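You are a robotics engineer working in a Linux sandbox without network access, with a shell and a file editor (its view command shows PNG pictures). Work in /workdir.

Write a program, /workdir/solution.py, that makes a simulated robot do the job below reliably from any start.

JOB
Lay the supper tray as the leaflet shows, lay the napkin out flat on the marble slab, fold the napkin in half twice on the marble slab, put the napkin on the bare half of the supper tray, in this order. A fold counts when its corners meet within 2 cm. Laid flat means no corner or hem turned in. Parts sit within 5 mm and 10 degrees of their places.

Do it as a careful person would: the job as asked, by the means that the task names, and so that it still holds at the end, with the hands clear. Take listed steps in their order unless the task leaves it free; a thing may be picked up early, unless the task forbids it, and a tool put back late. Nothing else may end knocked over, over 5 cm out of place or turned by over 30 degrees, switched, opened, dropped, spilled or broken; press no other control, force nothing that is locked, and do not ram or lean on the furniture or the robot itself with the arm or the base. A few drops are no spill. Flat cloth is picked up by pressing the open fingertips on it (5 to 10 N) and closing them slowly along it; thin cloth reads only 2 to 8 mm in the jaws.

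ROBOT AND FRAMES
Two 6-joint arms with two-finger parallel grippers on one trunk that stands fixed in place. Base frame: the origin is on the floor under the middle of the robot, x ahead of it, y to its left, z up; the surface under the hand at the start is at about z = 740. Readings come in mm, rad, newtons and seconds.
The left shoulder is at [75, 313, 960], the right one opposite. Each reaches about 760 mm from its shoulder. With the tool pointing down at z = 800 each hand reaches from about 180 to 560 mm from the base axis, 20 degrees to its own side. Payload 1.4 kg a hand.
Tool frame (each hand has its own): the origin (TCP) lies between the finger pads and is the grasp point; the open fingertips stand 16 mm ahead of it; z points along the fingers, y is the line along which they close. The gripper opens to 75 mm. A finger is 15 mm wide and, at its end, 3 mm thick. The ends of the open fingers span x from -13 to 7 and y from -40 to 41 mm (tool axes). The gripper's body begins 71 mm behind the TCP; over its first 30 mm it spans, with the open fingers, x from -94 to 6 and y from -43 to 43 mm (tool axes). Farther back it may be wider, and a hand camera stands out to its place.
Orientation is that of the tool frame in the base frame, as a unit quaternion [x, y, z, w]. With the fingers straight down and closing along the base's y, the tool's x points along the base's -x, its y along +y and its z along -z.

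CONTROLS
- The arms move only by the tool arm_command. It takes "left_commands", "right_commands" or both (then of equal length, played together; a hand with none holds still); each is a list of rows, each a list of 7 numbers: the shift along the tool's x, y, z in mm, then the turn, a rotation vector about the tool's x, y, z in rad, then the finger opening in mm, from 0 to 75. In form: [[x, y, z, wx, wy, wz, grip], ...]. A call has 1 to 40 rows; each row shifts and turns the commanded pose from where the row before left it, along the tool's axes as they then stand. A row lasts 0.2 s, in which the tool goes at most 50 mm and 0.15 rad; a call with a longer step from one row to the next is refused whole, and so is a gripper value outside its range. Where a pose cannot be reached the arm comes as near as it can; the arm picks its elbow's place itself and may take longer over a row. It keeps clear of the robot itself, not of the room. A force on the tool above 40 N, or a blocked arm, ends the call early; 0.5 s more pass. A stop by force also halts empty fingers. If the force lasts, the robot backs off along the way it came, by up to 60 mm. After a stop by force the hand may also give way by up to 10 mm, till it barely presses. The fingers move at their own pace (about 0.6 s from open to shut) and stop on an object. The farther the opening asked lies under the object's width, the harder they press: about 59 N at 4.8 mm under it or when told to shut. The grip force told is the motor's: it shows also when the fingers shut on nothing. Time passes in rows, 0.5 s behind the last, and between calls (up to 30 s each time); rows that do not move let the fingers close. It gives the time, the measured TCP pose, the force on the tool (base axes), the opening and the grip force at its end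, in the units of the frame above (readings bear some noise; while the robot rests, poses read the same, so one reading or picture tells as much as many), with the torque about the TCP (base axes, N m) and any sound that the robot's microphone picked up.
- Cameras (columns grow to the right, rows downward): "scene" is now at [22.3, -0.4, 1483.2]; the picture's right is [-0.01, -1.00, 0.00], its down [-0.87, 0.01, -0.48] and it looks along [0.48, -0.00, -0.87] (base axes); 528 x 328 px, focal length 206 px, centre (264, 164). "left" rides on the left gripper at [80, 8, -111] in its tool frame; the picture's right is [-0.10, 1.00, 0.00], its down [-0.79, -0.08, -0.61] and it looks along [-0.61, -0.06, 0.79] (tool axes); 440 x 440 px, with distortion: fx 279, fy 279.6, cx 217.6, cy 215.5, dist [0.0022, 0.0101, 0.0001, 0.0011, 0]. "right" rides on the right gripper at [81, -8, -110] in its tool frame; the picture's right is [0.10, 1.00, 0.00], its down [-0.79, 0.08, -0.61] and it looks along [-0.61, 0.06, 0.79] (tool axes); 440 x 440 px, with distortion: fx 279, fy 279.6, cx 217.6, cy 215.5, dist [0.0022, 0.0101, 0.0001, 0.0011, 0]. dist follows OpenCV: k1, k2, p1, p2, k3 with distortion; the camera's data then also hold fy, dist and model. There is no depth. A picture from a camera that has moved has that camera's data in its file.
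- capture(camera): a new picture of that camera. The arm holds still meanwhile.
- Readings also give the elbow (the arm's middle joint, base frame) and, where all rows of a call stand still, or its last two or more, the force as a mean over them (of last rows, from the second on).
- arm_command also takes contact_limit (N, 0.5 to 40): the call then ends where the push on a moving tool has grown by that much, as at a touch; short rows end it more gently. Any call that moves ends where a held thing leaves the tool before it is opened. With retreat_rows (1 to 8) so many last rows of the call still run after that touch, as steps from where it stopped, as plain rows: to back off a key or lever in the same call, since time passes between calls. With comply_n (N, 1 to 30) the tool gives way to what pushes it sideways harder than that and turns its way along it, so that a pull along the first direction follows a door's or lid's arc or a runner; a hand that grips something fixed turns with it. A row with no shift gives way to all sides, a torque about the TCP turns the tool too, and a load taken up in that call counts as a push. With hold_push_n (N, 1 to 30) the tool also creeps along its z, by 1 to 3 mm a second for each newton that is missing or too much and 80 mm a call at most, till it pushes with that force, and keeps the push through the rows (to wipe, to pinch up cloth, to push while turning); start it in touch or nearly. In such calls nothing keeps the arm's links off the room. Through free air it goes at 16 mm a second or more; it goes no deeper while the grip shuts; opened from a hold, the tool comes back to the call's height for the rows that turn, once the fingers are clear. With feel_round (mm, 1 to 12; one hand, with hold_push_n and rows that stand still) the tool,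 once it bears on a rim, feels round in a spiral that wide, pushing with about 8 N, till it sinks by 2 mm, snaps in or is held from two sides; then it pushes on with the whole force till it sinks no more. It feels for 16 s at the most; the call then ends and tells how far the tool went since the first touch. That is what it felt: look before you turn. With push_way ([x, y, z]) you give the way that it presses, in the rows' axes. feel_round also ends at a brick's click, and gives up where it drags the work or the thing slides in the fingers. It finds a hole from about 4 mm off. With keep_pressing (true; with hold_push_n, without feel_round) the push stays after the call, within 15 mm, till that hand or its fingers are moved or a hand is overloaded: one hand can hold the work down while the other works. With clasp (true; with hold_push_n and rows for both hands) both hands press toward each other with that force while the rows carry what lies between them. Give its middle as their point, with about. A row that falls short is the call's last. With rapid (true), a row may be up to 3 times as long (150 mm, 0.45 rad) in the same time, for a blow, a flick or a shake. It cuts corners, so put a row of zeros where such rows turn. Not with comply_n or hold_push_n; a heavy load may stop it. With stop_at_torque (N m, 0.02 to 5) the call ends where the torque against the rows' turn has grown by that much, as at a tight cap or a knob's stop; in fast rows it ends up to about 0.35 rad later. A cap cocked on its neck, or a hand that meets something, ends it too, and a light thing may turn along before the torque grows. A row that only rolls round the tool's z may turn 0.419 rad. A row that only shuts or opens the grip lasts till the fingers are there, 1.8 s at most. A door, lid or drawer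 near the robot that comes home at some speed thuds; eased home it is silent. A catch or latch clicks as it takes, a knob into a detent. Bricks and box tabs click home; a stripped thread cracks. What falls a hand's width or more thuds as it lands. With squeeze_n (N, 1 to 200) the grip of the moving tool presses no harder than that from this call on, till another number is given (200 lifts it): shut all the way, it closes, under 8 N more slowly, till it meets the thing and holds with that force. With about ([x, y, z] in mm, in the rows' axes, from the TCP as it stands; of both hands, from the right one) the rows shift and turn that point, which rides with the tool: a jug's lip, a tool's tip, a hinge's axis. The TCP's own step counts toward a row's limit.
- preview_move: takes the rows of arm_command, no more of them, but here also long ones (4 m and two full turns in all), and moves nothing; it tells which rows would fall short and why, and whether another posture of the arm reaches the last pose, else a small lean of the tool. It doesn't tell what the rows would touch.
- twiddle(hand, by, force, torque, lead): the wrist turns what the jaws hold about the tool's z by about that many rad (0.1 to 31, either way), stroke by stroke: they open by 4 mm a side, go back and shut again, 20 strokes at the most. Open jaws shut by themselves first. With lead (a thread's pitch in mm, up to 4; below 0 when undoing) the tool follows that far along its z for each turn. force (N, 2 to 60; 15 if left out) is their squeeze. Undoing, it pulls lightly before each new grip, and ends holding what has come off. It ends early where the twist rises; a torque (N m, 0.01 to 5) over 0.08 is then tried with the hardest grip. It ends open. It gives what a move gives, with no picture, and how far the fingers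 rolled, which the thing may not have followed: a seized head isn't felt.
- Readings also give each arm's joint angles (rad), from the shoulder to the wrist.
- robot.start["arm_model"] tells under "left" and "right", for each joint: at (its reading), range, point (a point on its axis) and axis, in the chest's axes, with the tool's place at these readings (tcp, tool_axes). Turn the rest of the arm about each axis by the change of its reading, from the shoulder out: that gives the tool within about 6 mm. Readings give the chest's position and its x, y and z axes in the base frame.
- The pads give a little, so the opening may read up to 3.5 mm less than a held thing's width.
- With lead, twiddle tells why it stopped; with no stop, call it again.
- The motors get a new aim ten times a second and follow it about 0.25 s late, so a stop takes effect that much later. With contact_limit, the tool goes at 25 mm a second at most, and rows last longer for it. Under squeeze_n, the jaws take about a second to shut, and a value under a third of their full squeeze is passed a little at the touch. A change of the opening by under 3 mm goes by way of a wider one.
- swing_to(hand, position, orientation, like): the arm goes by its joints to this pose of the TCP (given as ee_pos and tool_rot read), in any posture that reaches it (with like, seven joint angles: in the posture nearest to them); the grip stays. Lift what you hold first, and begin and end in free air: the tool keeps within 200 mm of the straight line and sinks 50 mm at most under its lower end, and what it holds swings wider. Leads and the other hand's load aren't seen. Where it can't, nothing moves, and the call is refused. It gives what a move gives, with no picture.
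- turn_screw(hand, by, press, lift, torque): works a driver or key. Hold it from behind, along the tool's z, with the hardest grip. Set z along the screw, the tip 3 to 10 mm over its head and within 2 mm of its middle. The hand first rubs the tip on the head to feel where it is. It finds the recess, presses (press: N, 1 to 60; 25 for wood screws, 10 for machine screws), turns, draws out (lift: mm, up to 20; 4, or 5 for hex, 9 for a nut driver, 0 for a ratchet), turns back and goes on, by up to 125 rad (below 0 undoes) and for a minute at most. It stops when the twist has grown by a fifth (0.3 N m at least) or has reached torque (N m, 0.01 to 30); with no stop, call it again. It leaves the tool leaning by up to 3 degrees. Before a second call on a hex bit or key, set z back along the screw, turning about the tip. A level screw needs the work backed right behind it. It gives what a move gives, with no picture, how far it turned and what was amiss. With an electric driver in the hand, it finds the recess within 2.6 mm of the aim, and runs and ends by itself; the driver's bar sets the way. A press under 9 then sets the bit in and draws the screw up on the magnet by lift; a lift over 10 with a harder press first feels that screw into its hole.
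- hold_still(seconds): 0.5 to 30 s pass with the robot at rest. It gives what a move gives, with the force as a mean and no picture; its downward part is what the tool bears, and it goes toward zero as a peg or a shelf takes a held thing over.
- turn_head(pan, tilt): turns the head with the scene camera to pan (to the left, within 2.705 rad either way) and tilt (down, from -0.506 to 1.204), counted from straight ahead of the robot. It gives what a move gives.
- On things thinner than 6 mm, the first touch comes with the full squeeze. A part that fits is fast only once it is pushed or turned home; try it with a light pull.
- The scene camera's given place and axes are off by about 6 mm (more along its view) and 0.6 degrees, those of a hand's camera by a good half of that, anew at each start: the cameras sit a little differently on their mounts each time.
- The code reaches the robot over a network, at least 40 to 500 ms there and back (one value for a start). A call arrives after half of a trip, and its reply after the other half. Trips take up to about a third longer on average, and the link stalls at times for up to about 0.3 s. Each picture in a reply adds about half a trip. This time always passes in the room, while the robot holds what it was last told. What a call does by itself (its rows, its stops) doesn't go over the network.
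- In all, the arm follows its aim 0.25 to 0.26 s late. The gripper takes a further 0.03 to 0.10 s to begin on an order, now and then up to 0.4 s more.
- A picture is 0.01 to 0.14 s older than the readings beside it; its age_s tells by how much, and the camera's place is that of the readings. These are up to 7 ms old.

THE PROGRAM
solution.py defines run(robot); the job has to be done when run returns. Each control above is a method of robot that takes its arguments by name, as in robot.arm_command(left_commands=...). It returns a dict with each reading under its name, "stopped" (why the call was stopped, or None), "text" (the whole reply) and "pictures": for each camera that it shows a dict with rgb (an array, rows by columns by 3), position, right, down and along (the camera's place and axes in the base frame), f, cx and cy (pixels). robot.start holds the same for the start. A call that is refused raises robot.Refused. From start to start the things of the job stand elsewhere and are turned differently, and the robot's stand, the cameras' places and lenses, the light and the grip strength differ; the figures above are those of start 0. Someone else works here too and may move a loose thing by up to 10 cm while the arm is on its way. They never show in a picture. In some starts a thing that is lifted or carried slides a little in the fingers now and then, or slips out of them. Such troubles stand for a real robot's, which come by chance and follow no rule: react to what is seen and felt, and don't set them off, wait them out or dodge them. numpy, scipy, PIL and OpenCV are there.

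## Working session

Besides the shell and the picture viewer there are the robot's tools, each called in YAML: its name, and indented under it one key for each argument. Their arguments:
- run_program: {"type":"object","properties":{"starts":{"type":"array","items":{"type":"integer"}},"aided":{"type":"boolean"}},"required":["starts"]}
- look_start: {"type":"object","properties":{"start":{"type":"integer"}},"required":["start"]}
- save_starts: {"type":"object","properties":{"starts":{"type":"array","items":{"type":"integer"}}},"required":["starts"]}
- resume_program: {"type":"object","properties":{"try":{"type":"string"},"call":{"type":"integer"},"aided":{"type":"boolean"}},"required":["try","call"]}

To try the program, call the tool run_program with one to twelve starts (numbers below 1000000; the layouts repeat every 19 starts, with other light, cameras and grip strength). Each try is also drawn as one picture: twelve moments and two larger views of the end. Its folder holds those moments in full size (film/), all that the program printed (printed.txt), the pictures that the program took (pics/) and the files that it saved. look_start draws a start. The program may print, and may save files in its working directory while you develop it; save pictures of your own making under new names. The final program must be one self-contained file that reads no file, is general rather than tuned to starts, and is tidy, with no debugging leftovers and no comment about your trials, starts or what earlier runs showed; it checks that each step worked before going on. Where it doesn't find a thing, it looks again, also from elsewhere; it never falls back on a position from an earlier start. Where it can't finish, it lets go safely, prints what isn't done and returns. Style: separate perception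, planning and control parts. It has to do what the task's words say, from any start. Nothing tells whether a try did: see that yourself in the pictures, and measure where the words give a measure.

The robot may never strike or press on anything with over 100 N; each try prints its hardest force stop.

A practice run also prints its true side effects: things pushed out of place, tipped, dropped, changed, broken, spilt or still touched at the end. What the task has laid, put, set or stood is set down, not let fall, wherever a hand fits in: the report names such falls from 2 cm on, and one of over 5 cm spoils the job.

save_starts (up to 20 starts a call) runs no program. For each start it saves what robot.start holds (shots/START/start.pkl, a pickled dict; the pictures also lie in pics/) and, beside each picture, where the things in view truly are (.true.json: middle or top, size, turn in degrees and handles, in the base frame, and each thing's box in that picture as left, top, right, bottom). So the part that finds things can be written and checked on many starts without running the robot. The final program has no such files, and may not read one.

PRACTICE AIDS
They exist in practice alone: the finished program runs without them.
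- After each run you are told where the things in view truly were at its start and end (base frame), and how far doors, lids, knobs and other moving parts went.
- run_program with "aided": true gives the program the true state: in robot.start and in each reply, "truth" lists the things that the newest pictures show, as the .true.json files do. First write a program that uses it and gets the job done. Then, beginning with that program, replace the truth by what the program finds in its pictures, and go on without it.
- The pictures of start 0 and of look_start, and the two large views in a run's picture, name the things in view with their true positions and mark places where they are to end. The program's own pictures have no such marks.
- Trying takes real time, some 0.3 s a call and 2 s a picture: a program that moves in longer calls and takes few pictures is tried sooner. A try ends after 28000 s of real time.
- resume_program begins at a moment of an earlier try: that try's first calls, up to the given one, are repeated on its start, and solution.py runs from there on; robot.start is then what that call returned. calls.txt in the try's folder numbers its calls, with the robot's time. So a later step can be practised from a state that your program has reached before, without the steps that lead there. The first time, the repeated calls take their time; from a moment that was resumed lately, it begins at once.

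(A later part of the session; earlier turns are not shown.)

```bash
cd /workdir && cat dev/p4_planning.py dev/p5_a_itemplan.py dev/p5_clothplan.py
```

```text
# ======================================================================================
# Planning: paths
# ======================================================================================

BODY = [Box([0, 0, 822], [175, 498, 56]), Box([0, 0, 1200], [45, 55, 400])]    # the robot's deck and mast, with a margin
ARM_GAP = 20.0      # the robot keeps its links this far apart


def clearance(middles, radii, solids):
    """Least distance from each set of balls to any of the solids."""
    return np.min([(solid.distance(middles) - radii).min(-1) for solid in solids] + [np.full(middles.shape[:-2], 99.0)], 0)


def gap_between(first, first_radii, second, second_radii):
    return (norm(first[..., :, None, :] - second[..., None, :, :]) - first_radii[:, None] - second_radii).min((-1, -2))


def arm_clearance(model, q, opening, solids, load=None):
    """Room around the arm; only the fingers may come down to the table. Balls stand for the other arm."""
    rest, hand = slice(FINGER_BALLS.stop - 6, None), slice(FINGER_BALLS.stop - 6, HAND_BALLS.stop)
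    middles, radii = model.balls(q, opening, true=False)
    own = gap_between(middles[..., hand, :], radii[hand], middles[..., UPPER_ARM_BALLS, :], radii[UPPER_ARM_BALLS])
    body = clearance(middles[..., :-2, :], radii[:-2], BODY + [s for s in solids if isinstance(s, Balls)])
    middles, radii = model.balls(q, opening)
    table = (middles[..., rest, 2] - radii[rest]).min(-1) - TABLE_Z
    around = clearance(middles[..., :-2, :], radii[:-2], [s for s in solids if not isinstance(s, Balls)])
    if load:
        place, axes = model.pose(q)
        carried = place[..., None, :] + load.middles @ np.swapaxes(axes, -1, -2)
        around = np.minimum(around, clearance(carried, load.radii, BODY + solids))
    return np.min([own - ARM_GAP + 5, body, table, around], 0)


def arm_solid(model, q, opening):
    middles, radii = model.balls(q, opening, true=False)
    return Balls(middles, radii + ARM_GAP - 5)


def pose_line(start, end, step):
    """Poses along a straight line; the steps are measured at the fingertips."""
    tips = [place + axes @ TIPS for place, axes in (start, end)]
    spin = turn_vector(start[1].T @ end[1])
    count = int(max(norm(tips[1] - tips[0]), 150 * norm(spin)) / step) + 1
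    share = np.arange(1, count + 1)[:, None] / count
    axes = start[1] @ turn(spin * share)
    return tips[0] + (tips[1] - tips[0]) * share - axes @ TIPS, axes


def straight_path(model, q, poses, step):
    path = [q]
    for pose in poses:
        more, good = model.solve(*pose_line(model.pose(path[-1]), pose, step), spare=0)
        if not good[-1] or good.mean() < 0.6:
            raise Trouble("a straight move is out of reach")
        path += list(more[good])
    return path[1:]


def joint_path(model, stops, step):
    path = []
    for start, end in zip(stops, stops[1:]):
        places, axes = model.pose(np.linspace(start, end, 6))
        spins = turn_vector(np.swapaxes(axes[:-1], 1, 2) @ axes[1:])
        length = 5 * max(norm(np.diff(places, axis=0)).max(), 330 * norm(spins).max())
        path += list(np.linspace(start, end, int(length / step) + 2)[1:])


def free_path(model, start, end, room, step, margin=12.0):
    """A path that keeps the margin, by way of higher poses if need be. room(q) gives the clearance."""
    ends, axes = model.pose(np.array([start, end]))
    limits = room(np.array([start, end])) - 1.5

    def free(q):
        needed = (limits + 0.1 * norm(model.pose(q)[0][:, None] - ends)).min(1)
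        return room(q) >= np.minimum(margin, needed)

    if limits[1] < -8:
        raise Trouble("the goal of a move is taken up")
    if free(joint_path(model, [start, end], 15)).all():
        return list(joint_path(model, [start, end], step))
    which, up, back = combinations([0, 1], [0, 40, 90, 150], [0, 50, 110])
    raised = ends[which] + np.outer(up, UP) - back[:, None] * way(model.kin.bearing(ends[which])), axes[which]
    bearing, radius, roll = combinations(np.radians(np.arange(-100, 101, 20)), [260, 360], [-1.3, 0, 1.3])
    high = at_height(model.kin.base + radius[:, None] * way(bearing), 970), tool_axes(bearing + roll)
    q, good = model.solve(*[np.concatenate(part) for part in zip(raised, high)])
    stops = np.vstack([start, end, q[good][free(q[good])]])
    lengths = np.abs((stops[:, None] - stops) * [1.3, 1.3, 1, 1, 1, 1]).max(-1) + 0.05
    checked = set()
    for _ in range(400):
        before = dijkstra(lengths, indices=1, return_predecessors=True)[1]
        if before[0] < 0:
            break
        route = [0]
        while route[-1] != 1:
            route.append(before[route[-1]])
        for a, b in set(zip(route, route[1:])) - checked:
            if not free(joint_path(model, stops[[a, b]], 15)).all():
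                lengths[a, b] = lengths[b, a] = 0
                break
            checked.add((a, b))
        else:
            return list(joint_path(model, stops[route], step))
    raise Trouble("no free path")


def plan_view(example, now, points, unseen, distance, room):
    """Motor angles, best first, from which the camera sees many of the unseen points steeply, and what each sees."""
    model, middle = example.model, points[unseen].mean(0)
    yaw, tilt, aside, far, row = combinations(np.radians(np.arange(0, 360, 20.0)), np.radians(np.arange(-30, 46, 15.0)),
                                              [-0.4, 0, 0.4], distance * np.array([0.85, 1, 1.2]), [-0.45, -0.25])
    offset, mount = model.mount()
    axes = about(way(yaw), aside) @ tool_axes(yaw, tilt)
    rays = apply(axes @ mount, unit(np.c_[0 * row, row, 1 + 0 * row]))
    q, good = model.solve(middle - far[:, None] * rays - axes @ offset, axes)
    q, far = q[good], far[good]
    place, axes = model.camera(q)
    rays = points - place[:, None]
    steep = -rays[..., 2] / norm(rays)
    frame = np.pad(example.free(14)[14:-14, 14:-14], 14)
    sees = (sample(frame, example.pixels(rays @ axes)) > 0) & (steep > 0.55)
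    merit = (sees * steep)[:, unseen].mean(1) + 0.2 * (sees * steep).mean(1)
    order = np.argsort(0.07 * np.abs(q - now).max(1) + 0.2 * np.abs(far / distance - 1) - merit)[:300]
    order = order[room(q[order]) > 14]
    return q[order], sees[order]


# ======================================================================================
# Planning: hands on the items
# ======================================================================================

HOVER = 70.0


def ways_to_hold(item):
    """Poses of the tool in the item's axes, but for a spin about its z, and a cost for each."""
    rank, slant, depth = combinations(range(len(item.grips)), np.radians(np.arange(-150, 151, 7.5)), [0, 7, 12])
    axes = tool_axes(0 * slant, slant)
    places = np.outer(np.take(item.grips, rank), UP) - apply(axes, np.c_[depth / 3 - 3, 0 * depth, depth])
    return (places, axes), 0.05 * rank + (depth / 15) ** 3


def hold_options(model, item, pose, holds, opening, solids):
    """For each hold on the item at this pose: the cost of its best spin, and the motor angles from hovering down."""
    angles = np.arange(0, 360, 7.5) if item.stands else np.add.outer([0, 180], [-10, -5, 0, 5, 10]).ravel()
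    spins = pose[1] @ about(UP, np.radians(angles))
    places, axes = pose[0] + apply(spins, holds[0][:, None]), spins @ holds[1][:, None]
    costs, stops = np.full(axes.shape[:2], np.inf), np.zeros(axes.shape[:2] + (3, 6))
    chosen = np.argwhere((np.abs(axes[..., 2, 1]) < 0.72) & (axes[..., 2, 2] < -0.5))
    places, axes = places[tuple(chosen.T)], axes[tuple(chosen.T)]
    rise = unit(UP - axes[:, 2, 1:2] * axes[..., 1])
    q, good = model.solve(places[:, None] + rise[:, None] * np.c_[[HOVER, 25, 0]], axes[:, None])
    q, axes, chosen = q[good.all(1)], axes[good.all(1)], tuple(chosen[good.all(1)].T)
    if len(q):
        near = [Box([400, 0, TABLE_Z - 53], [900, 1500, 50])]
        near += [solid for solid in solids if solid.distance(pose[0]) < (350 if solid.middle[2] > TABLE_Z + 90 else 190)]
        room = arm_clearance(model, q, opening, near).min(1)
        strain = np.maximum(0.3 - np.minimum(q - model.kin.low, model.kin.high - q), 0).sum(2).max(1)
        costs[chosen] = (np.where(room > 2.5, np.maximum(12 - room, 0) / 12, np.inf) + strain + 0.05 * q[:, -1, 5] ** 2
                         + 1.5 * np.maximum(0.9 - q[:, -1, 2], 0) + 2 * np.abs(axes[:, 2, 1]) + 1.5 * (1 + axes[:, 2, 2]))
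        stops[chosen] = q
    best = np.arange(len(costs)), costs.argmin(1)
    return costs[best], stops[best]


def plan_transfer(models, item, goal, resting_places, solids):
    """The first leg of the cheapest way to the goal, on which the item may be set down and taken anew.

    Gives the arm's number, the opening, the motor angles for taking the item, and the pose to set it down in."""
    holds, hold_costs = ways_to_hold(item)
    openings = np.minimum(2 * item.radius + np.array([22, 10]), 75)
    standing = [(spot - item.ends[0] * UP, np.eye(3)) for spot in resting_places if item.stands]
    lying_down = [(spot + (item.radius if item.stands else 5) * UP, lying(yaw))
                  for spot in resting_places[:3] for yaw in np.arange(8) * np.pi / 4]
    poses, costs = [], []
    for more, enough in (([item.pose, goal], 2.2), (standing, 6), (lying_down[:8], 6), (lying_down[8:], np.inf)):
        costs += [[[hold_options(model, item, pose, holds, opening, solids)[0] + 0.5 * narrow
                    for narrow, opening in enumerate(openings[:1] if poses else openings)] for model in models] for pose in more]
        poses += more
        least = np.array([np.min(cost, 1) for cost in costs])
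        legs = least[:, None] + least + hold_costs + 1
        lengths, following = dijkstra(legs.min((2, 3)), indices=1, return_predecessors=True)
        if lengths[0] < enough:
            arm, hold = np.unravel_index(legs[0, following[0]].argmin(), legs.shape[2:])
            opening = openings[np.argmin(costs[0][arm], 0)[hold]]
            return arm, opening, hold_options(models[arm], item, item.pose, holds, opening, solids)[1][hold], poses[following[0]]
    raise Trouble(f"the {item.name} can't be taken where it is")


def plan_setting_down(model, item, held, target, solids):
    """Motor angles from hovering down, for an item whose pose in the tool's axes is held; it may lean a little."""
    leans = np.radians([0, -3, 3, -7, 7])
    axes = held[1].T @ about([0, 1, 0], leans)
    costs, stops = hold_options(model, item, target, (-axes @ held[0], axes), 2 * item.radius + 8, solids)
    if np.isinf(costs).all():
        raise Trouble(f"the {item.name} can't be set down as it is held")
    return stops[(costs + 15 * np.abs(leans)).argmin()]


def plan_close_view(model, now, point, earlier, screens, room):
    """Motor angles for a close, slanting look at a point, from another side than the earlier views."""
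    yaw, tilt, aside, far = combinations(np.radians(np.arange(0, 360, 15.0)), np.radians(np.arange(-30, 46, 10.0)),
                                         [-0.5, -0.25, 0, 0.25, 0.5], [215, 250, 300])
    offset, mount = model.mount()
    axes = about(way(yaw), aside) @ tool_axes(yaw, tilt)
    rays = axes @ mount @ unit([0, -0.35, 1])
    q, good = model.solve(point - far[:, None] * rays - axes @ offset, axes)
    q, rays = q[good], rays[good]
    cost = np.abs(np.arcsin(-rays[:, 2]) - 1) + far[good] / 300 + 0.1 * np.abs(q - now).max(1)
    cost += sum(2 * np.maximum(0.7 - norm(rays - unit(point - view.place)), 0) for view in earlier)
    cost += 0.5 * (clearance(point - rays[:, None] * np.arange(40, 140, 20)[:, None], 15, screens) < 0)
    q = q[np.argsort(cost)[:400]]
    return q[room(q) > 14]


# ======================================================================================
# Planning: hands on the cloth
# ======================================================================================

PINCH_OPENING = 40.0


def pinch_track(opening=PINCH_OPENING, slide=13.0, dip=0.5):
    """A track has rows of: the hand's way ahead, its rise, the lean that lowers the hind finger, and the opening."""
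    return np.array([[0, 0, dip / opening, opening], [slide, 0, dip / opening, 0]])


STROKE = np.array([[0, 0, 0.05, 0], [9, 0, 0.05, 10], [45, 0, 0.05, 70]])
SCOOP = np.array([[0, 0, 0.03, 0], [11, 0, 0.03, 17], [21, 6, 0.3, 38], [31, 6, 0.22, 55], [41, 1, 0.04, 73]])


def touch_options(model, point, ahead, later, track, solids, weight):
    """Costs and motor angles (hovering, just above, along the track) of the ways to touch at a point, best first.

    The fingers are to move along ahead. later is a place where they must be able to move along another heading,
    and that heading."""
    pleat = heading(ahead) + np.pi / 2
    yaw, tilt = combinations(pleat + np.radians(np.arange(-180, 180, 7.5)), np.radians(np.arange(-20, 50, 5.0)))
    stops = np.vstack([track[0], track[0], track, track[-1]])
    stops[[0, 1, -1], 1] += 14
    axes = about(way(pleat + wrap(yaw - pleat, np.pi))[:, None], -stops[:, 2]) @ tool_axes(yaw, tilt)[:, None]
    places = point + stops[:, :2] @ [ahead, UP] - axes @ TIPS
    places[:, 0] -= 52 * axes[:, 0, :, 2]
    q, good = model.solve(places, axes)
    cost = np.abs(tilt) + tilt ** 2 + 0.15 * q[:, 1, 5] ** 2 + weight * np.abs(wrap(yaw - pleat, np.pi))
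    if later is not None:
        roll = wrap(yaw + later[1] - heading(ahead) - model.kin.bearing(later[0]))
        cost = cost + 4 * np.maximum(np.abs(roll) - 1.85, 0)
    q, cost = q[good.all(1), :-1], cost[good.all(1)]
    room = np.min([arm_clearance(model, q[:, k], opening, solids) for k, opening in enumerate(stops[:-1, 3])], 0)
    order = np.argsort(np.where(room > 3, cost, np.inf))[:(room > 3).sum()]
    return cost[order], q[order]


def best_together(models, options):
    """The cheapest of each arm's options such that the arms stay well apart; None if there is none."""
    if not all(len(cost) for cost, _ in options):
        return None
    if len(models) == 1:
        return [options[0][1][0]]
    coarse = np.r_[0, 1, 28:30, 30:39:2, 39:42, 44:55]
    (first, radii), (second, _) = [model.balls(q[:150], PINCH_OPENING, False) for model, (_, q) in zip(models, options)]
    first, second, radii = first[..., coarse, :], second[..., coarse, :], radii[coarse]
    costs = options[0][0][:150, None] + options[1][0][:150]
    order, best, choice = np.argsort(costs, axis=None), np.inf, None
    for start in range(0, len(order), 300):
        a, b = np.unravel_index(order[start:start + 300], costs.shape)
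        if costs[a[0], b[0]] >= best:
            break
        spare = gap_between(first[a], radii, second[b], radii).min(1) - ARM_GAP
        total = costs[a, b] + np.where(spare > 6, np.maximum(30 - spare, 0) / 60, np.inf)
        if total.min() < best:
            best, choice = total.min(), [options[0][1][a[total.argmin()]], options[1][1][b[total.argmin()]]]
    return choice


def plan_touches(models, wishes, track, solids, weight=3.0):
    """Each arm's motor angles, and the openings, for wishes of a point, a way ahead and a later need."""
    found = best_together(models, [touch_options(model, *wish, track, solids, weight) for model, wish in zip(models, wishes)])
    if not found:
        raise Trouble("the napkin can't be reached there")
    return found, track[:, 3]


def plan_carry(models, starts, stations, solids, step):
    """Paths that take the fingertips through stations (a point and wanted axes for each hand), leaning as needed."""
    twist, lean, aside = combinations(np.radians([-90, -60, -40, -25, -12, 0, 12, 25, 40, 60, 90]),
                                      np.radians(np.arange(-36, 79, 6)), np.radians([-30, -15, 0, 15, 30]))
    paths = [[q] for q in starts]
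    for station in stations:
        options = []
        for model, path, (point, wanted) in zip(models, paths, station):
            place, before = model.pose(path[-1])
            bearing = model.kin.bearing(point)
            axes = about(way(bearing), aside) @ about(way(bearing - np.pi / 2), lean) @ about(UP, twist) @ wanted
            spin = turn_vector(before.T @ axes)
            share = np.array([[1 / 3], [2 / 3], [1.0]])
            axes = before @ turn(spin[:, None] * share)
            tips = place + before @ TIPS
            q, good = model.solve(tips + (point - tips) * share - axes @ TIPS, axes)
            cost = 1.3 * np.abs(twist) + 0.6 * np.hypot(lean, aside) + 0.3 * norm(spin) + 2 * np.maximum(0.75 - q[:, -1, 2], 0)
            q, cost = q[good.all(1)], cost[good.all(1)]
            cost = cost + np.where(arm_clearance(model, q, PINCH_OPENING, solids).min(1) > 4, 0, np.inf)
            order = np.argsort(cost)[:np.isfinite(cost).sum()]
            options.append((cost[order], q[order]))
        found = best_together(models, options)
        if not found:
            raise Trouble(f"the napkin can't be carried to {np.round(station[0][0])}" + str([len(c) for c, _ in options]))
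        ends = [q[-1] for q in found]
        lines = [np.array([path[-1], *straight_path(model, path[-1], [model.pose(end)], step)])
                 for model, path, end in zip(models, paths, ends)]
        for path, line in zip(paths, lines):
            path += list(resample(line, np.arange(len(line)), max(map(len, lines)))[1:])
    return [path[1:] for path in paths]
```

```bash
cd /workdir && cat dev/p6_control.py dev/p7_hands.py
```

```text
# ======================================================================================
# Control: one arm
# ======================================================================================

class Arm:
    """Moves one arm along paths of motor angles, making up for the joints' friction."""

    STIFFNESS = np.array([80.0, 80, 80, 12, 10, 10])    # N m per rad

    def __init__(self, robot, side):
        self.robot, self.side, self.model = robot, side, ArmModel(robot.start, side)
        self.wear = np.ones(6)      # this arm's friction as a share of the usual one
        self.q, self.lag, self.sense = self.model.kin.at, np.zeros(6), np.zeros(6)
        self.commanded, self.grip, self.load = None, 75.0, None
        self.read(robot.start)
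        self.aim = self.q

    def read(self, reply, path=()):
        for q in [*path, np.array(reply[f"{self.side}_joint angles"])[JOINTS]]:
            self.lag, self.q = np.clip(self.lag + q - self.q, -ArmModel.BACKLASH, ArmModel.BACKLASH), q
        self.opening = reply[f"{self.side}_opening"]
        self.force = np.array(reply.get(f"{self.side}_mean force", reply[f"{self.side}_wrist_force"]))
        self.stopped = reply.get("stopped")

    def pose(self):
        return self.model.pose(self.q - self.lag)

    def tips(self):
        """Where the fingertips are meant to be."""
        place, axes = self.model.pose(self.aim)
        return place + axes @ TIPS

    def holds(self):
        return self.grip == 0 and self.opening > 0.4

    def miss(self):
        return self.pose()[0] - self.model.pose(self.aim)[0]

    def axes(self):
        return self.model.pose(self.aim)[1]

    def line(self, offset, step):
        place, axes = self.model.pose(self.aim)
        return straight_path(self.model, self.aim, [(place + offset, axes)], step)

    def trailing(self, q):
        """How far each joint trails its command by friction, and how far it sags; both grow with the reach."""
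        place, axes, points, _ = self.model.kin.chain(q)
        links = np.diff([*points[1:4], place + axes @ [-35, 0, -110]], axis=0)
        levers = np.r_[1, links @ way(self.model.kin.bearing(points[3])) / 300]
        friction = [0.45, levers @ [0.78, 1.06, 0.46, 0.77], levers @ [0.44, 0, 0.76, 0.4], 1.24, 1.17, 0.98]
        return self.wear * np.radians(np.maximum(friction, 0.4)), np.radians([0, levers @ [0.3, 0.2, -0.16, -0.42], 0.2, 0, 0, 0])

    def pressing(self, path, force):
        """Commands under which the fingertips slide along a path and press down with that force."""
        commands, moved = [], np.zeros(6)
        for before, q in zip([path[0], *path], path):
            place, axes, points, joint_axes = self.model.kin.chain(q + self.model.errors[:6])
            bend = np.cross(joint_axes, (place + axes @ TIPS - points) / 1000) @ (-force * UP) / self.STIFFNESS
            friction, moved = self.trailing(q)[0], np.clip(moved + (q - before) / 0.006, -2, 2)
            sense = np.clip(np.clip(2 * bend / friction, -1, 1) * [0, 1, 1, 1, 1, 0] + moved, -1, 1)
            commands.append(q + bend + 0.75 * sense * friction)
        return commands

    def look(self):
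        picture = self.robot.capture(camera=self.side)["pictures"][self.side]
        return View(picture, self.model, self.q - self.lag, self.opening)

    def sync(self):
        """Sets the commanded pose, which is unknown at the start and after a stop, to the measured one."""
        kin = self.model.kin
        self.aim = np.clip(self.q, kin.low, kin.high)
        place, axes = self.commanded = kin.pose(self.aim)
        try:
            self.read(self.robot.swing_to(hand=self.side, position=place.tolist(),
                                          orientation=Rotation.from_matrix(axes).as_quat().tolist(),
                                          like=np.insert(self.aim, 2, 0.0).tolist()))
            return True
        except self.robot.Refused:
            return False

    def rows(self, commands, grips):
        rows = []
        for q, grip in zip(commands, grips):
            (start, start_axes), (end, end_axes) = self.commanded, self.model.kin.pose(q)
            spin = turn_vector(start_axes.T @ end_axes)
            count = int(max(np.linalg.norm(end - start) / 49, np.linalg.norm(spin) / 0.147)) + 1
            for step in range(count):
                shift = (start_axes @ turn(spin * step / count)).T @ (end - start) / count
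                rows.append([*shift.tolist(), *(spin / count).tolist(), float(grip)])
            self.commanded = end, end_axes
        return rows

    def leading(self, path):
        """Commands for a path: each joint's command leads by its friction, and rests at the end."""
        commands, self.sense = [], np.zeros(6)
        for before, q in zip([self.q - self.lag, *path], path):
            self.sense = np.clip(self.sense + (q - before) / 0.003, -1, 1)
            friction, sag = self.trailing(q)
            commands.append(q - sag + self.sense * (0.92 * friction + ArmModel.BACKLASH))
        return commands + [commands[-1], path[-1] - sag]

    def learn(self):
        """After a move through free air: what the joints fell short by tells of their friction."""
        short = self.sense * (self.aim - self.q + self.lag) / self.trailing(self.q)[0] - 0.08 * np.abs(self.sense)
        self.wear = np.clip(self.wear + 0.06 * np.clip(short, -0.3, 0.3), 0.6, 1.5)

    def send(self, commands, grips=None, **options):
        return drive({self: commands}, grips, lead=False, **options)

    def set_grip(self, openings):
        """Moves the fingers through these openings while the arm stands still."""
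        self.grip = float(openings[-1])
        self.read(self.robot.arm_command(**{f"{self.side}_commands": [[0.0] * 6 + [float(o)] for o in openings]}))
        if self.stopped:
            self.commanded, self.aim = None, self.q

    def follow(self, path, grips=None, **options):
        return drive({self: path}, grips, **options)

    def settle(self, tolerance=1.2, tries=4):
        """Nudges the joints until the hand is at its aim."""
        lead, (friction, sag) = np.full(6, 0.85), self.trailing(self.aim)
        for _ in range(tries):
            if norm(self.miss()) < tolerance:
                break
            before, aim, miss = self.q, self.aim, self.aim - self.q + self.lag
            side = np.sign(miss) * (np.abs(miss) > [0.0012, 0.0012, 0.0015, 0.002, 0.003, 0.008])
            self.send([aim - sag + side * (lead * friction + ArmModel.BACKLASH)] * 2 + [aim - sag])
            self.aim, left = aim, (aim - self.q + self.lag) * side
            lead = np.clip(lead + np.where(np.abs(self.q - before) < 0.0012, 0.17 * np.abs(side), left / friction), 0.3, 2)
        return norm(self.miss())


def drive(paths, grips=None, lead=True, **options):
    """Plays equally long paths on one arm or both; tells whether they ran to their end."""
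    rows, known = {}, {}
    for arm, path in paths.items():
        known[arm] = arm.commanded is not None or arm.sync()
        commands = np.clip(arm.leading(path) if lead else path, arm.model.kin.low, arm.model.kin.high)
        openings = np.atleast_1d(arm.grip if grips is None else grips)
        rows[arm] = arm.rows(commands, np.pad(openings, (0, len(commands) - len(openings)), "edge"))
        arm.grip, arm.aim = float(openings[-1]), path[-1]
    length = max(map(len, rows.values()))
    for arm in rows:
        rows[arm] += [[0.0] * 6 + [arm.grip]] * (length - len(rows[arm]))
    done = True
    for first in range(0, length, 40):
        reply = arm.robot.arm_command(**{f"{a.side}_commands": rows[a][first:first + 40] for a in rows}, **options)
        for arm, path in paths.items():
            arm.read(reply, path[:-1] if lead else ())
            if reply["stopped"] or f"{arm.side} hand out of reach" in reply["text"]:
                arm.aim, known[arm], done = arm.q, False, False
        if not done:
            break
    for arm in paths:
        if not known[arm]:
            arm.commanded = None
    return done


# ======================================================================================
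# Control: both arms among the things on the table
# ======================================================================================

class Hands:
    """Both arms; they keep clear of each other and of the solids."""

    LOW_THINGS = Box([400, 0, TABLE_Z], [900, 1500, 40])    # a hand that travels stays above this

    def __init__(self, robot):
        self.robot = robot
        self.both = self.left, self.right = [Arm(robot, "left"), Arm(robot, "right")]
        self.solids = []

    def other(self, arm):
        return self.right if arm is self.left else self.left

    def obstacles(self, arms):
        return [*self.solids, *[arm_solid(a.model, a.q, a.opening) for a in self.both if a not in arms]]

    def room(self, arm, opening, alone=False):
        solids = [self.LOW_THINGS, *self.obstacles(self.both if alone else [arm])]
        return lambda q: arm_clearance(arm.model, q, opening, solids, arm.load)

    def travel(self, arm, q, grip=None, step=40, make_way=True):
        """Goes to motor angles through free air; the other arm makes way if it must."""
        opening = max(arm.opening, grip or 0)
        for _ in range(3):
            try:
                path = free_path(arm.model, arm.aim, q, self.room(arm, opening), step)
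            except Trouble:
                if not make_way:
                    raise
                self.park(self.other(arm))
                path = free_path(arm.model, arm.aim, q, self.room(arm, opening), step)
            if arm.follow(path, grip):
                return arm.learn()
            if arm.stopped:
                break
        raise Trouble("an arm was stopped on its way")

    def polar(self, arm, bearing, radius, z, roll=0, tilt=0):
        """Motor angles for a pose given from the arm's own base, in degrees."""
        bearing, roll, tilt = np.radians([bearing, roll, tilt])
        q, _ = arm.model.solve(at_height(arm.model.kin.base + radius * way(bearing), z), tool_axes(bearing + roll, tilt))
        return np.clip(q, arm.model.kin.low, arm.model.kin.high)

    def park(self, arm):
        q = self.polar(arm, 45 if arm is self.left else -20, 280, 975)
        if np.abs(q - arm.aim).max() > 0.02:
            self.travel(arm, q, make_way=False)

    def look_at(self, arm, points, distance, grip=None, most=3):
        """Pictures that together show the points."""
        unseen, views = np.ones(len(points), bool), []
        opening = arm.opening if grip is None else grip
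        example = View(self.robot.start["pictures"][arm.side], arm.model, arm.q, opening)
        while unseen.any() and len(views) < most:
            q, sees = plan_view(example, arm.aim, points, unseen, distance, self.room(arm, opening, alone=True))
            if not len(q) or not sees[0, unseen].any():
                break
            self.travel(arm, q[0], grip)
            views.append(arm.look())
            unseen &= ~sees[0]
        if not views:
            raise Trouble("a place can't be looked at")
        return views

    def nearer_first(self, point):
        return sorted(self.both, key=lambda arm: norm((point - arm.model.kin.base)[:2]))

    def look_over(self, low, high):
        """Pictures of the table within these bounds, each part by the nearer arm."""
        points, views = Grid(low, high, 50).points().reshape(-1, 3), []
        for arm, side in zip(self.both, (points[:, 1] >= 0, points[:, 1] < 0)):
            if side.any():
                self.park(self.other(arm))
                views += self.look_at(arm, points[side], 380, 0, 7)
        return views

    def look_closely(self, point, screens):
        """Two pictures of a point from different sides."""
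        views = []
        for arm in self.nearer_first(point):
            self.park(self.other(arm))
            while len(views) < 2:
                q = plan_close_view(arm.model, arm.aim, point, views, screens, self.room(arm, 75))
                if not len(q):
                    break
                self.travel(arm, q[0], 75)
                views.append(arm.look())
            if views:
                return views
        raise Trouble("a place can't be looked at")

    @staticmethod
    def move_straight(arm, pose, step):
        if not arm.follow(straight_path(arm.model, arm.aim, [pose], step)):
            raise Trouble("a hand was stopped")

    def shift(self, arms, offset, step):
        if not drive({arm: arm.line(offset, step) for arm in arms}):
            raise Trouble("a hand was stopped")

    def carry(self, arms, stations, step, grips=None):
        """Takes the fingertips through stations: a point and wanted axes for each hand."""
        paths = plan_carry([a.model for a in arms], [a.aim for a in arms], stations, self.obstacles(arms), step)
        if not drive(dict(zip(arms, paths)), grips):
            raise Trouble("the napkin slipped, or a hand was stopped")

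    def glide(self, arms, offsets, step, grips=None):
        self.carry(arms, [[(arm.tips() + offset, arm.axes()) for arm in arms] for offset in offsets], step, grips)

    def plan_touches(self, arms, wishes, track, weight=3.0):
        return plan_touches([arm.model for arm in arms], wishes, track, self.obstacles(self.both), weight)

    def rub(self, arms, plan, force):
        """Presses the fingertips down and takes them along a planned track."""
        stops, openings = plan
        grips = np.linspace(openings[0], openings[-1], int(np.ptp(openings) / 4.5) + 3)
        self.travel(arms[0], stops[0][0], grips[0])
        if len(arms) == 2:
            try:
                self.travel(arms[1], stops[1][0], grips[0], make_way=False)
            except Trouble:
                self.travel(arms[1], stops[1][0], grips[0])
                self.travel(arms[0], stops[0][0], grips[0], make_way=False)
        if not drive({arm: np.linspace(q[0], q[1], 4)[1:] for arm, q in zip(arms, stops)}):
            raise Trouble("a hand was stopped")
        commands = {}
        for arm, q in zip(arms, stops):
            arm.settle(1.5, 2)
            down = arm.leading(np.linspace(q[1], q[2], 4)[1:])[:-2]
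            along = arm.pressing(resample(q[2:], np.abs(openings - openings[0]), len(grips)), force)
            commands[arm] = down + [(down[-1] + along[0]) / 2] + along[:1] * 2 + along + along[-1:] * 3 + [q[-1]]
        drive(commands, np.r_[[grips[0]] * 6, grips], lead=False)

    def pinch(self, arms, plan, force=8.0):
        """Gives where the fingertips hold the cloth, and their axes."""
        self.rub(arms, plan, force)
        self.shift(arms, 12 * UP, 6)
        if not all(arm.holds() for arm in arms):
            raise Trouble("the fingers closed on nothing")
        return at_height([arm.tips() for arm in arms], TABLE_Z), [arm.axes() for arm in arms]

    def let_go(self, arms, ahead, height=9.0, length=40.0, pull=0.0):
        """Pulls on, opens and sweeps the held hem forward with the hind finger, so that it falls flat."""
        held = [(at_height(arm.tips(), TABLE_Z + height + 13 * abs(arm.axes()[2, 1])), arm.axes()) for arm in arms]
        for distances, grips in (([15], [0] * int(pull / 4) + [7, 14, 20, 26]), ([26, length], 26)):
            for arm in arms:
                arm.settle(2.5, 2)
            self.carry(arms, [[(point + (pull + d) * ahead, axes) for point, axes in held] for d in distances], 4, grips)
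        self.glide(arms, [25 * UP, 60 * UP - 25 * ahead], 12)

    def smooth(self, arms, wishes, track=STROKE):
        """One fingertip pins the cloth while the other strokes away from it and lays over what stands up."""
        self.rub(arms, self.plan_touches(arms, [(*wish, None) for wish in wishes], track, 6), 5)
        self.glide(arms, [20 * UP, 55 * UP - 20 * wishes[0][1]], 12)
```

```bash
cd /workdir && cat dev/p8_items.py dev/x_base.py dev/x_items.py dev/devlog.py dev/g.sh dev/ed.py
```

```text
# ======================================================================================
# The job: the tray
# ======================================================================================

def compose(outer, inner):
    return outer[0] + outer[1] @ inner[0], outer[1] @ inner[1]


def inverse(pose):
    return -pose[0] @ pose[1], pose[1].T


class TrayWork:
    """Puts the items in their places on the tray."""

    SURE = 0.22     # an outline that fits this well is the thing

    def __init__(self, hands, table, views):
        self.hands, self.table, self.items = hands, table, make_items()
        self.tray = Tray(table.tray, self.items)
        self.bounds = [130, table.tray.middle[1] - 130], [table.slab.middle[0] + 280, table.slab.middle[1] + 570]
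        for item in self.items:
            pose, quality = item.search(views, *self.bounds)
            item.pose = pose if quality > self.SURE else None
        outline = Napkin(views, table.slab.middle, self.tray.box()).hull
        self.napkin = Box((outline.min(0) + outline.max(0)) / 2, np.ptp(outline, axis=0) / 2 + [-10, -10, 60])
        self.note_solids()

    def others(self, item=None):
        return [other.solid() for other in self.items if other is not item and other.pose]

    def note_solids(self, but=None):
        board = self.table.board
        self.hands.solids = [*self.others(but), *self.tray.solids(), self.napkin, self.table.leaflet,
                             Box(board.middle - 3 * UP, board.half, board.axes)]

    def level(self, point):
        """The height of what bears things at that point."""
        decks = [(self.table.board, 10.0), (self.tray.box(), TRAY_FLOOR)]
        return TABLE_Z + sum(height for box, height in decks if box.distance(at_height(point, TABLE_Z + 5)) < 0)

    def resting_places(self, item):
        """Flat, free spots on which the item can be set down for a new grip."""
        slab, board = self.table.slab, self.table.board
        spots = [self.tray.point([-45, 20, 0]), board.middle + board.axes @ [40, 0, 0], item.pose[0],
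                 *(slab.middle + [[-80, 130, 0], [60, 135, 0], [130, 0, 0], [60, -150, 0]]), self.tray.point([-80, 60, 0])]
        spots = [at_height(spot, self.level(spot)) for spot in spots]
        around = [self.napkin, self.table.leaflet, *self.others(item), *self.tray.solids()[:6]]
        rim = (item.ends[1] if item.stands else 60) * way(np.arange(8) * np.pi / 4)
        return [spot for spot in spots if clearance(spot[None] + 20 * UP, norm(rim[0]), around) > 10
                and all(self.level(point) == spot[2] for point in spot + rim)]

    def find_tray(self):
        hands = self.hands
        for _ in range(2):
            views = hands.look_closely(self.tray.point([105, 0, 16]), [])
            pose, quality = fit_shape(self.tray.shape, self.tray.pose, views, [8, 8, 1, 1e-4, 1e-4, 0.03], screens=self.others())
            P("tray", round(quality, 2), pose[0] - self.tray.pose[0])
            if quality > self.SURE:
                self.tray.pose = pose
                return self.note_solids()
            views = hands.look_over(self.tray.pose[0] - 230, self.tray.pose[0] + 230)
            box = find_plate(views, "tray", [170, 115, 11], self.tray.pose[0] - 130, self.tray.pose[0] + 130, TABLE_Z + 11,
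                             range(-30, 31, 5))[0]
            self.tray = Tray(box, self.items)
        raise Trouble("the tray's rings are not in view")

    def find(self, item):
        """Looks closely where the item was; failing that around there, and then everywhere."""
        for reach in (0, 150, 2000):
            if reach:
                was = item.pose[0][:2] if item.pose else self.table.board.middle[:2]
                low, high = np.maximum(was - reach, self.bounds[0]), np.minimum(was + reach, self.bounds[1])
                pose, quality = item.search(self.hands.look_over(low, high), low, high, self.others(item))
                item.pose = pose if quality > 0.7 * self.SURE else item.pose
            if item.pose:
                self.note_solids()
                views = self.hands.look_closely(item.solid().middle, self.others(item))
                pose, quality = item.search(views, item.pose[0] - 130, item.pose[0] + 130, self.others(item))
                P("found", item.name, round(quality, 2), pose and ie(item, pose))
                if quality > self.SURE:
                    item.pose = pose
                    return views
        raise Trouble(f"the {item.name} is not in view")

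    def is_seated(self, item, views):
        seat = self.see_seat(item, views, self.tray.pose, item.pose)
        miss = item.pose[0] - seat[0]
        P("seated?", item.name, miss)
        return norm(miss[:2]) < 3.8 and miss[2] < 4 and item.pose[1][:, 2] @ seat[1][:, 2] > np.cos(0.1)

    def see_seat(self, item, views, tray, pose, height_spread=1.5):
        self.seen_tray, quality = fit_shape(self.tray.holders[item], tray, views, [4, 4, height_spread, 1e-4, 1e-4, 1e-4],
                                            screens=[item.solid(pose), *self.others(item)], widths=(5, 2.5, 1.2))
        self.seat_quality = quality
        return self.tray.seat(item, self.seen_tray)

    def take(self, arm, item, opening, stops):
        """Gives the item's pose in the tool's axes."""
        hands = self.hands
        self.note_solids()
        hands.travel(arm, stops[0], opening)
        pose, quality = item.fit_at_rest(item.pose, [arm.look()], self.others(item), 1.5)
        P("hover", round(quality, 2), ie(item, pose))
        if quality < 0.6 * self.SURE or norm(pose[0] - item.pose[0]) > 8:
            raise Trouble(f"the {item.name} has been moved")
        place, axes = arm.model.pose(stops[-1])
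        hands.move_straight(arm, (place + at_height(pose[0] - item.pose[0], 0), axes), 9)
        arm.settle(1.5, 3)
        arm.set_grip(np.r_[np.arange(opening - 4, 2 * item.radius - 4, -4), 0, 0])
        view = arm.look()
        item.pose, quality = item.fit_at_rest(pose, [view], self.others(item), 1.0)
        held = compose(inverse(view.tool), item.pose)
        P("shut", arm.opening, round(quality, 2), ie(item, item.pose), held[0], held[1][:, 2])
        if not self.holds(arm, item):
            raise Trouble(f"the fingers missed the {item.name}")
        self.note_solids(but=item)
        arm.load = Balls(held[0] + np.outer(np.linspace(*item.ends, 6), held[1][:, 2]), max(item.radius, 12))
        hands.move_straight(arm, arm.model.pose(stops[0]), 10)
        return self.see_held(arm, item, held)[0]

    @staticmethod
    def holds(arm, item):
        return arm.holds() and -6 < arm.opening - 2 * item.radius < 4

    def see_held(self, arm, item, held):
        """Renews the pose in the tool's axes, for the item may have slid."""
        view = arm.look()
        frame = about(UP, heading(view.tool[1][:, 1]) - np.pi / 2)
        pose, quality = fit_shape(item.shape, compose(view.tool, held), [view], [1.5, 1, 5, 0.02, 0.15, 0.02], frame,
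                                  widths=(14, 7, 3, 1.2))
        held = compose(inverse(view.tool), pose)
        P("held", arm.opening, round(quality, 2), ie(item, pose), held[0], held[1][:, 2] * 57.3)
        item.pose = pose
        if not self.holds(arm, item):
            raise Trouble(f"the {item.name} slipped")
        return held, view

    def set_down(self, arm, item, held, target, seating):
        """Lowers the item on to the target; for its seat, by sight of the holder."""
        hands = self.hands
        stops = plan_setting_down(arm.model, item, held, target, hands.solids)
        hands.travel(arm, stops[0], step=28)
        self.seen_tray, on_rim = self.tray.pose, False

        def go(height, step):
            (place, axes), axis = arm.model.pose(stops[-1]), arm.model.pose(stops[-1])[1] @ held[1][:, 2]
            for share in (1, 0):
                turned = turn(share * np.cross(axis, target[1][:, 2])) @ axes
                pose = target[0] + height * UP - turned @ held[0], turned
                if arm.model.solve(*pose)[1] and arm_clearance(arm.model, arm.model.solve(*pose)[0], arm.opening, []) > 0:
                    break
            hands.move_straight(arm, pose, step)

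        for height in (30, 12) if seating else (12,):
            held, view = self.see_held(arm, item, held)
            if seating:
                target = self.see_seat(item, [view], self.seen_tray, item.pose)
                P("seat", round(self.seat_quality, 2), se(item, target))
            go(height, 6)
        for attempt in range(6):
            arm.settle(0.8 if seating else 3)
            held, view = self.see_held(arm, item, held)
            if seating:
                target = self.see_seat(item, [view], self.seen_tray, item.pose, 0.2 if on_rim else 1.5)
                P("seat", round(self.seat_quality, 2), se(item, target), arm.miss())
                if norm((item.pose[0] - target[0])[:2]) > 1.2 and attempt % 3 < 2:
                    go(12, 3)
                    continue
            go(-1.5, 3)
            P("down", arm.miss(), se(item, target))
            if arm.miss()[2] > 4:
                arm.settle(3, 1)
                P("down2", arm.miss(), se(item, target))
            if arm.miss()[2] < 5.5 or not seating:
                break
            on_rim = True
            self.seen_tray = self.seen_tray[0] + (arm.miss()[2] - 1.5 - (RING_HEIGHT if item.stands else 6)) * UP, self.seen_tray[1]
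            go(12, 3)
        item.pose = compose(arm.pose(), held)
        self.release(arm)

    def release(self, arm):
        arm.load = None
        arm.set_grip(np.minimum(arm.opening + np.array([4, 8, 12, 12]), 75))
        closing = arm.axes()[:, 1]
        self.hands.shift([arm], HOVER * unit(UP - closing[2] * closing), 10)
        self.note_solids()

    def move(self, item):
        hands, goal = self.hands, self.tray.seat(item)
        self.note_solids(but=item)
        number, opening, stops, target = plan_transfer([arm.model for arm in hands.both], item, goal,
                                                       self.resting_places(item), hands.solids)
        arm = hands.both[number]
        P("PLAN", item.name, arm.side, opening, target is goal, target[0], target[1][:, 2], arm.model.pose(stops[-1])[1][2])
        self.note_solids()
        hands.park(hands.other(arm))
        try:
            self.set_down(arm, item, self.take(arm, item, opening, stops), target, target is goal)
        except Trouble as trouble:
            P("TROUBLE", trouble, arm.stopped)
            if arm.grip == 0 or arm.tips()[2] < TABLE_Z + 60:
                self.release(arm)

    def lay(self, item):
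        for _ in range(8):
            views = self.find(item)
            if norm(item.pose[0] - self.tray.seat(item)[0]) < 12 and self.is_seated(item, views):
                return
            self.move(item)
        raise Trouble(f"the {item.name} is not in its place")

SURVEY={'right':[(45,300,985,0,0,75),(30,400,930,60,0,75),(60,380,985,-20,15,0),(75,380,960,-70,0,75),(55,330,930,20,-8,0),(15,280,985,40,0,75),(0,260,985,0,0,75)],
 'left':[(70,250,985,0,0,0),(60,400,985,-10,12,0),(45,400,950,-75,0,75),(30,250,985,0,0,0),(15,380,985,0,15,0),(-5,400,930,70,0,75),(-25,250,985,0,0,0),(-45,400,950,50,0,75),(-25,340,890,0,-15,75),(10,330,990,-60,0,75)]}
def P(*a):
    print(DEV.calls(),*a,file=open('out.txt','a'))
def survey(H):
    cal=Calibration([a.model for a in H.both])
    H.travel(H.left,H.polar(H.left,*SURVEY['left'][0][:5]),0)
    H.views=[]
    for a in H.both[::-1]:
        W=[]
        for ps in SURVEY[a.side]:
            H.travel(a,H.polar(a,*ps[:5]),ps[5]); W.append(a.look()); cal.add(W[-1])
        cal.tips[a.side]=find_fingertips([w for w in W if w.opening>70])
        a.model.white=find_white(W);H.views+=W
    P('cal',cal.solve(),len(cal.pairs));tb=Table(H.views)
    cal.decks=[tb.board,Box(tb.tray.middle-[0,0,7],[160,105,4],tb.tray.axes)];cal.solve((2,1.2,.8,.6,.6,.6));H.table=Table(H.views)
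    DEV.note('models',**{a.side:dict(errors=a.model.errors) for a in H.both})
def begin(robot,resume=None):
    truth()
    if robot.start['time_s']<1:
        H=Hands(robot);survey(H);return H
    import pickle
    now=robot.start;Lg=pickle.load(open(f'/workdir/runs/{resume}/log.pkl','rb'));robot.start=Lg[0][2];H=Hands(robot)
    for a in H.both:
        a.read(now);a.aim=a.q;a.grip=a.opening if a.opening>4 else 0.
        a.model.errors=[kw for n,kw,r in Lg if n=='note:models'][-1][a.side]['errors']
    for l in Lg[:40]: TR.update({t['name']:t for t in l[2].get('truth') or [] if t['name'] not in TR})
    return H
TR={}
def truth():
    TR.update({t['name']:t for t in DEV.truth or []});return TR
def ticket():
    import os
    for n in range(99):
        try: os.mkdir(f'/workdir/tmp/lock{n}');return n
        except FileExistsError: pass
def cors(): return np.array(truth()['napkin']['own_corners'])
def plog(*t): P(*t,cors().ravel().astype(int)-[0,0,740]*4,truth()['napkin']['lies_open'],truth()['napkin']['top_z'])
def after(cls,name,f):
    old=getattr(cls,name)
    def new(s,*a,**k):
        r=old(s,*a,**k);f(s,r,*a);return r
    setattr(cls,name,new)
def quiet(H):
    try:
        for a,b in((H.left,95),(H.right,0)): H.travel(a,H.polar(a,b,430,1250,0,120))
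    except Exception as e: P('quiet',e)
def yaw_of(x): return int(np.degrees(wrap(heading(x.axes()[:,1])-np.pi/2)))
def tp(arms): return np.array([a.tips()+a.miss()-[0,0,740] for a in arms]).ravel().round().astype(int)
def before(cls,name,f):
    old=getattr(cls,name)
    def new(s,*a,**k):
        f(s,*a);return old(s,*a,**k)
    setattr(cls,name,new)
after(Hands,'pinch',lambda s,r,arms,*a:plog('pinch',[(float(x.opening),yaw_of(x),int(np.degrees(np.arcsin(-x.pose()[1][2,0])))) for x in arms],tp(arms)))
def looked(s,r):
    DEV.note('napkin',count=len(s.views),slab=s.table.slab);plog('LOOK',round(r.area/288**2,2),r.sides().astype(int),np.round(r.dents()).ravel().astype(int));r.true=cors()
after(NapkinWork,'look',looked)
before(Hands,'let_go',lambda s,arms,*a:plog('landed',tp(arms),[yaw_of(a) for a in arms],np.round([a.miss() for a in arms]).ravel()))
before(Hands,'glide',lambda s,arms,o,*a:plog('swept',tp(arms)) if o[0][2]==25 else 0)
after(Hands,'smooth',lambda s,r,*a:plog('smoothed'))
def moved(s,r,views,behind,ahead,*a):
    k=np.argsort(s.true@ahead)[2:];P('motion seen',(s.true[k]@r[0].T+r[1]-s.true[k])[:,:2].ravel().round(),'true',(cors()-s.true)[k,:2].ravel().round(),'tips',behind.round(),cors().ravel().astype(int)-[0,0,740]*4)
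after(Napkin,'motion',moved)
NM=dict(cup='pudding cup',bottle='cream bottle',shaker='cinnamon shaker',spoon='pudding spoon')
def tc(item):
    t=truth()[NM[item.name]];return np.array(t['centre'])+(0 if item.stands else 28.5*way(np.radians(t['yaw'])))
def ie(item,pose): return f"err {pose[0]-tc(item)} tilt {np.degrees(np.arccos(pose[1][2,2])):.0f}/{truth()[NM[item.name]]['tilt']}"
def ts(item):
    t=truth()['supper tray'];return (tc(item)-t['centre'])@about(UP,np.radians(t['yaw']+90))+[0,0,12]-item.seat
def se(item,target): return f"seen {item.pose[0]-target[0]} true {ts(item)}"

def run(robot):
    H=begin(robot);W=TrayWork(H,H.table,H.views);W.find_tray()
    for it in W.items:
        try: W.lay(it)
        except Trouble as e: P('TROUBLE FAILED',e)
    for it in W.items: P('END',it.name,ts(it),truth()[NM[it.name]]['tilt'],truth()[NM[it.name]]['yaw'])
    quiet(H)


# ---- development wrapper
import pickle as _pk, time as _tm, traceback as _tb
class _Logged:
    def __init__(s, robot):
        s._r = robot; s.log = []; s.Refused = robot.Refused
        s.start = robot.start; s._add('start', {}, robot.start); s.truth = robot.start.get('truth')
    def _add(s, name, kw, r):
        d = dict(r); d.pop('text', None) if not r.get('stopped') and 'out of reach' not in r.get('text','') else None
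        d['pictures'] = {c: dict(p, rgb=cv2.imencode('.png', np.ascontiguousarray(p['rgb']))[1]) for c, p in r.get('pictures', {}).items()}
        s.log.append((name, kw, d))
        if r.get('truth'): s.truth = r['truth']
    def note(s, name, **kw):
        s.log.append(('note:' + name, kw, {}))
    def calls(s):
        return sum(1 for l in s.log if not l[0].startswith('note') and l[0] != 'start')
    def __getattr__(s, name):
        def call(**kw):
            r = getattr(s._r, name)(**kw); s._add(name, kw, r); return r
        return call
_run = run
def run(robot):
    np.set_printoptions(precision=1, suppress=True, linewidth=170)
    w = _Logged(robot); t = _tm.time(); globals()['DEV'] = w
    try: _run(w)
    except Exception as e: print('CRASH', repr(e)[:100]); print(_tb.format_exc(), file=open('out.txt', 'a'))
    finally:
        _pk.dump(w.log, open('log.pkl', 'wb')); print('real time', round(_tm.time() - t), 'cpu', round(_tm.process_time()))
# g.sh RUNGLOB pattern [n]
for d in /workdir/runs/$1; do echo "== ${d##*/}"; grep -E "$2" $d/out.txt | tr -s ' ' | sed 's/\[ /[/g;s/ \]/]/g' | head -${3:-99} | cut -c1-130; done
def sub(f,a,b,n=1):
    f='/workdir/dev/'+f;s=open(f).read();assert a in s,(f,a);open(f,'w').write(s.replace(a,b,n))
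def cut(f,a,b,new):
    f='/workdir/dev/'+f;s=open(f).read();i=s.index(a);j=s.index(b,i) if b else len(s);open(f,'w').write(s[:i]+new+s[j:])
```

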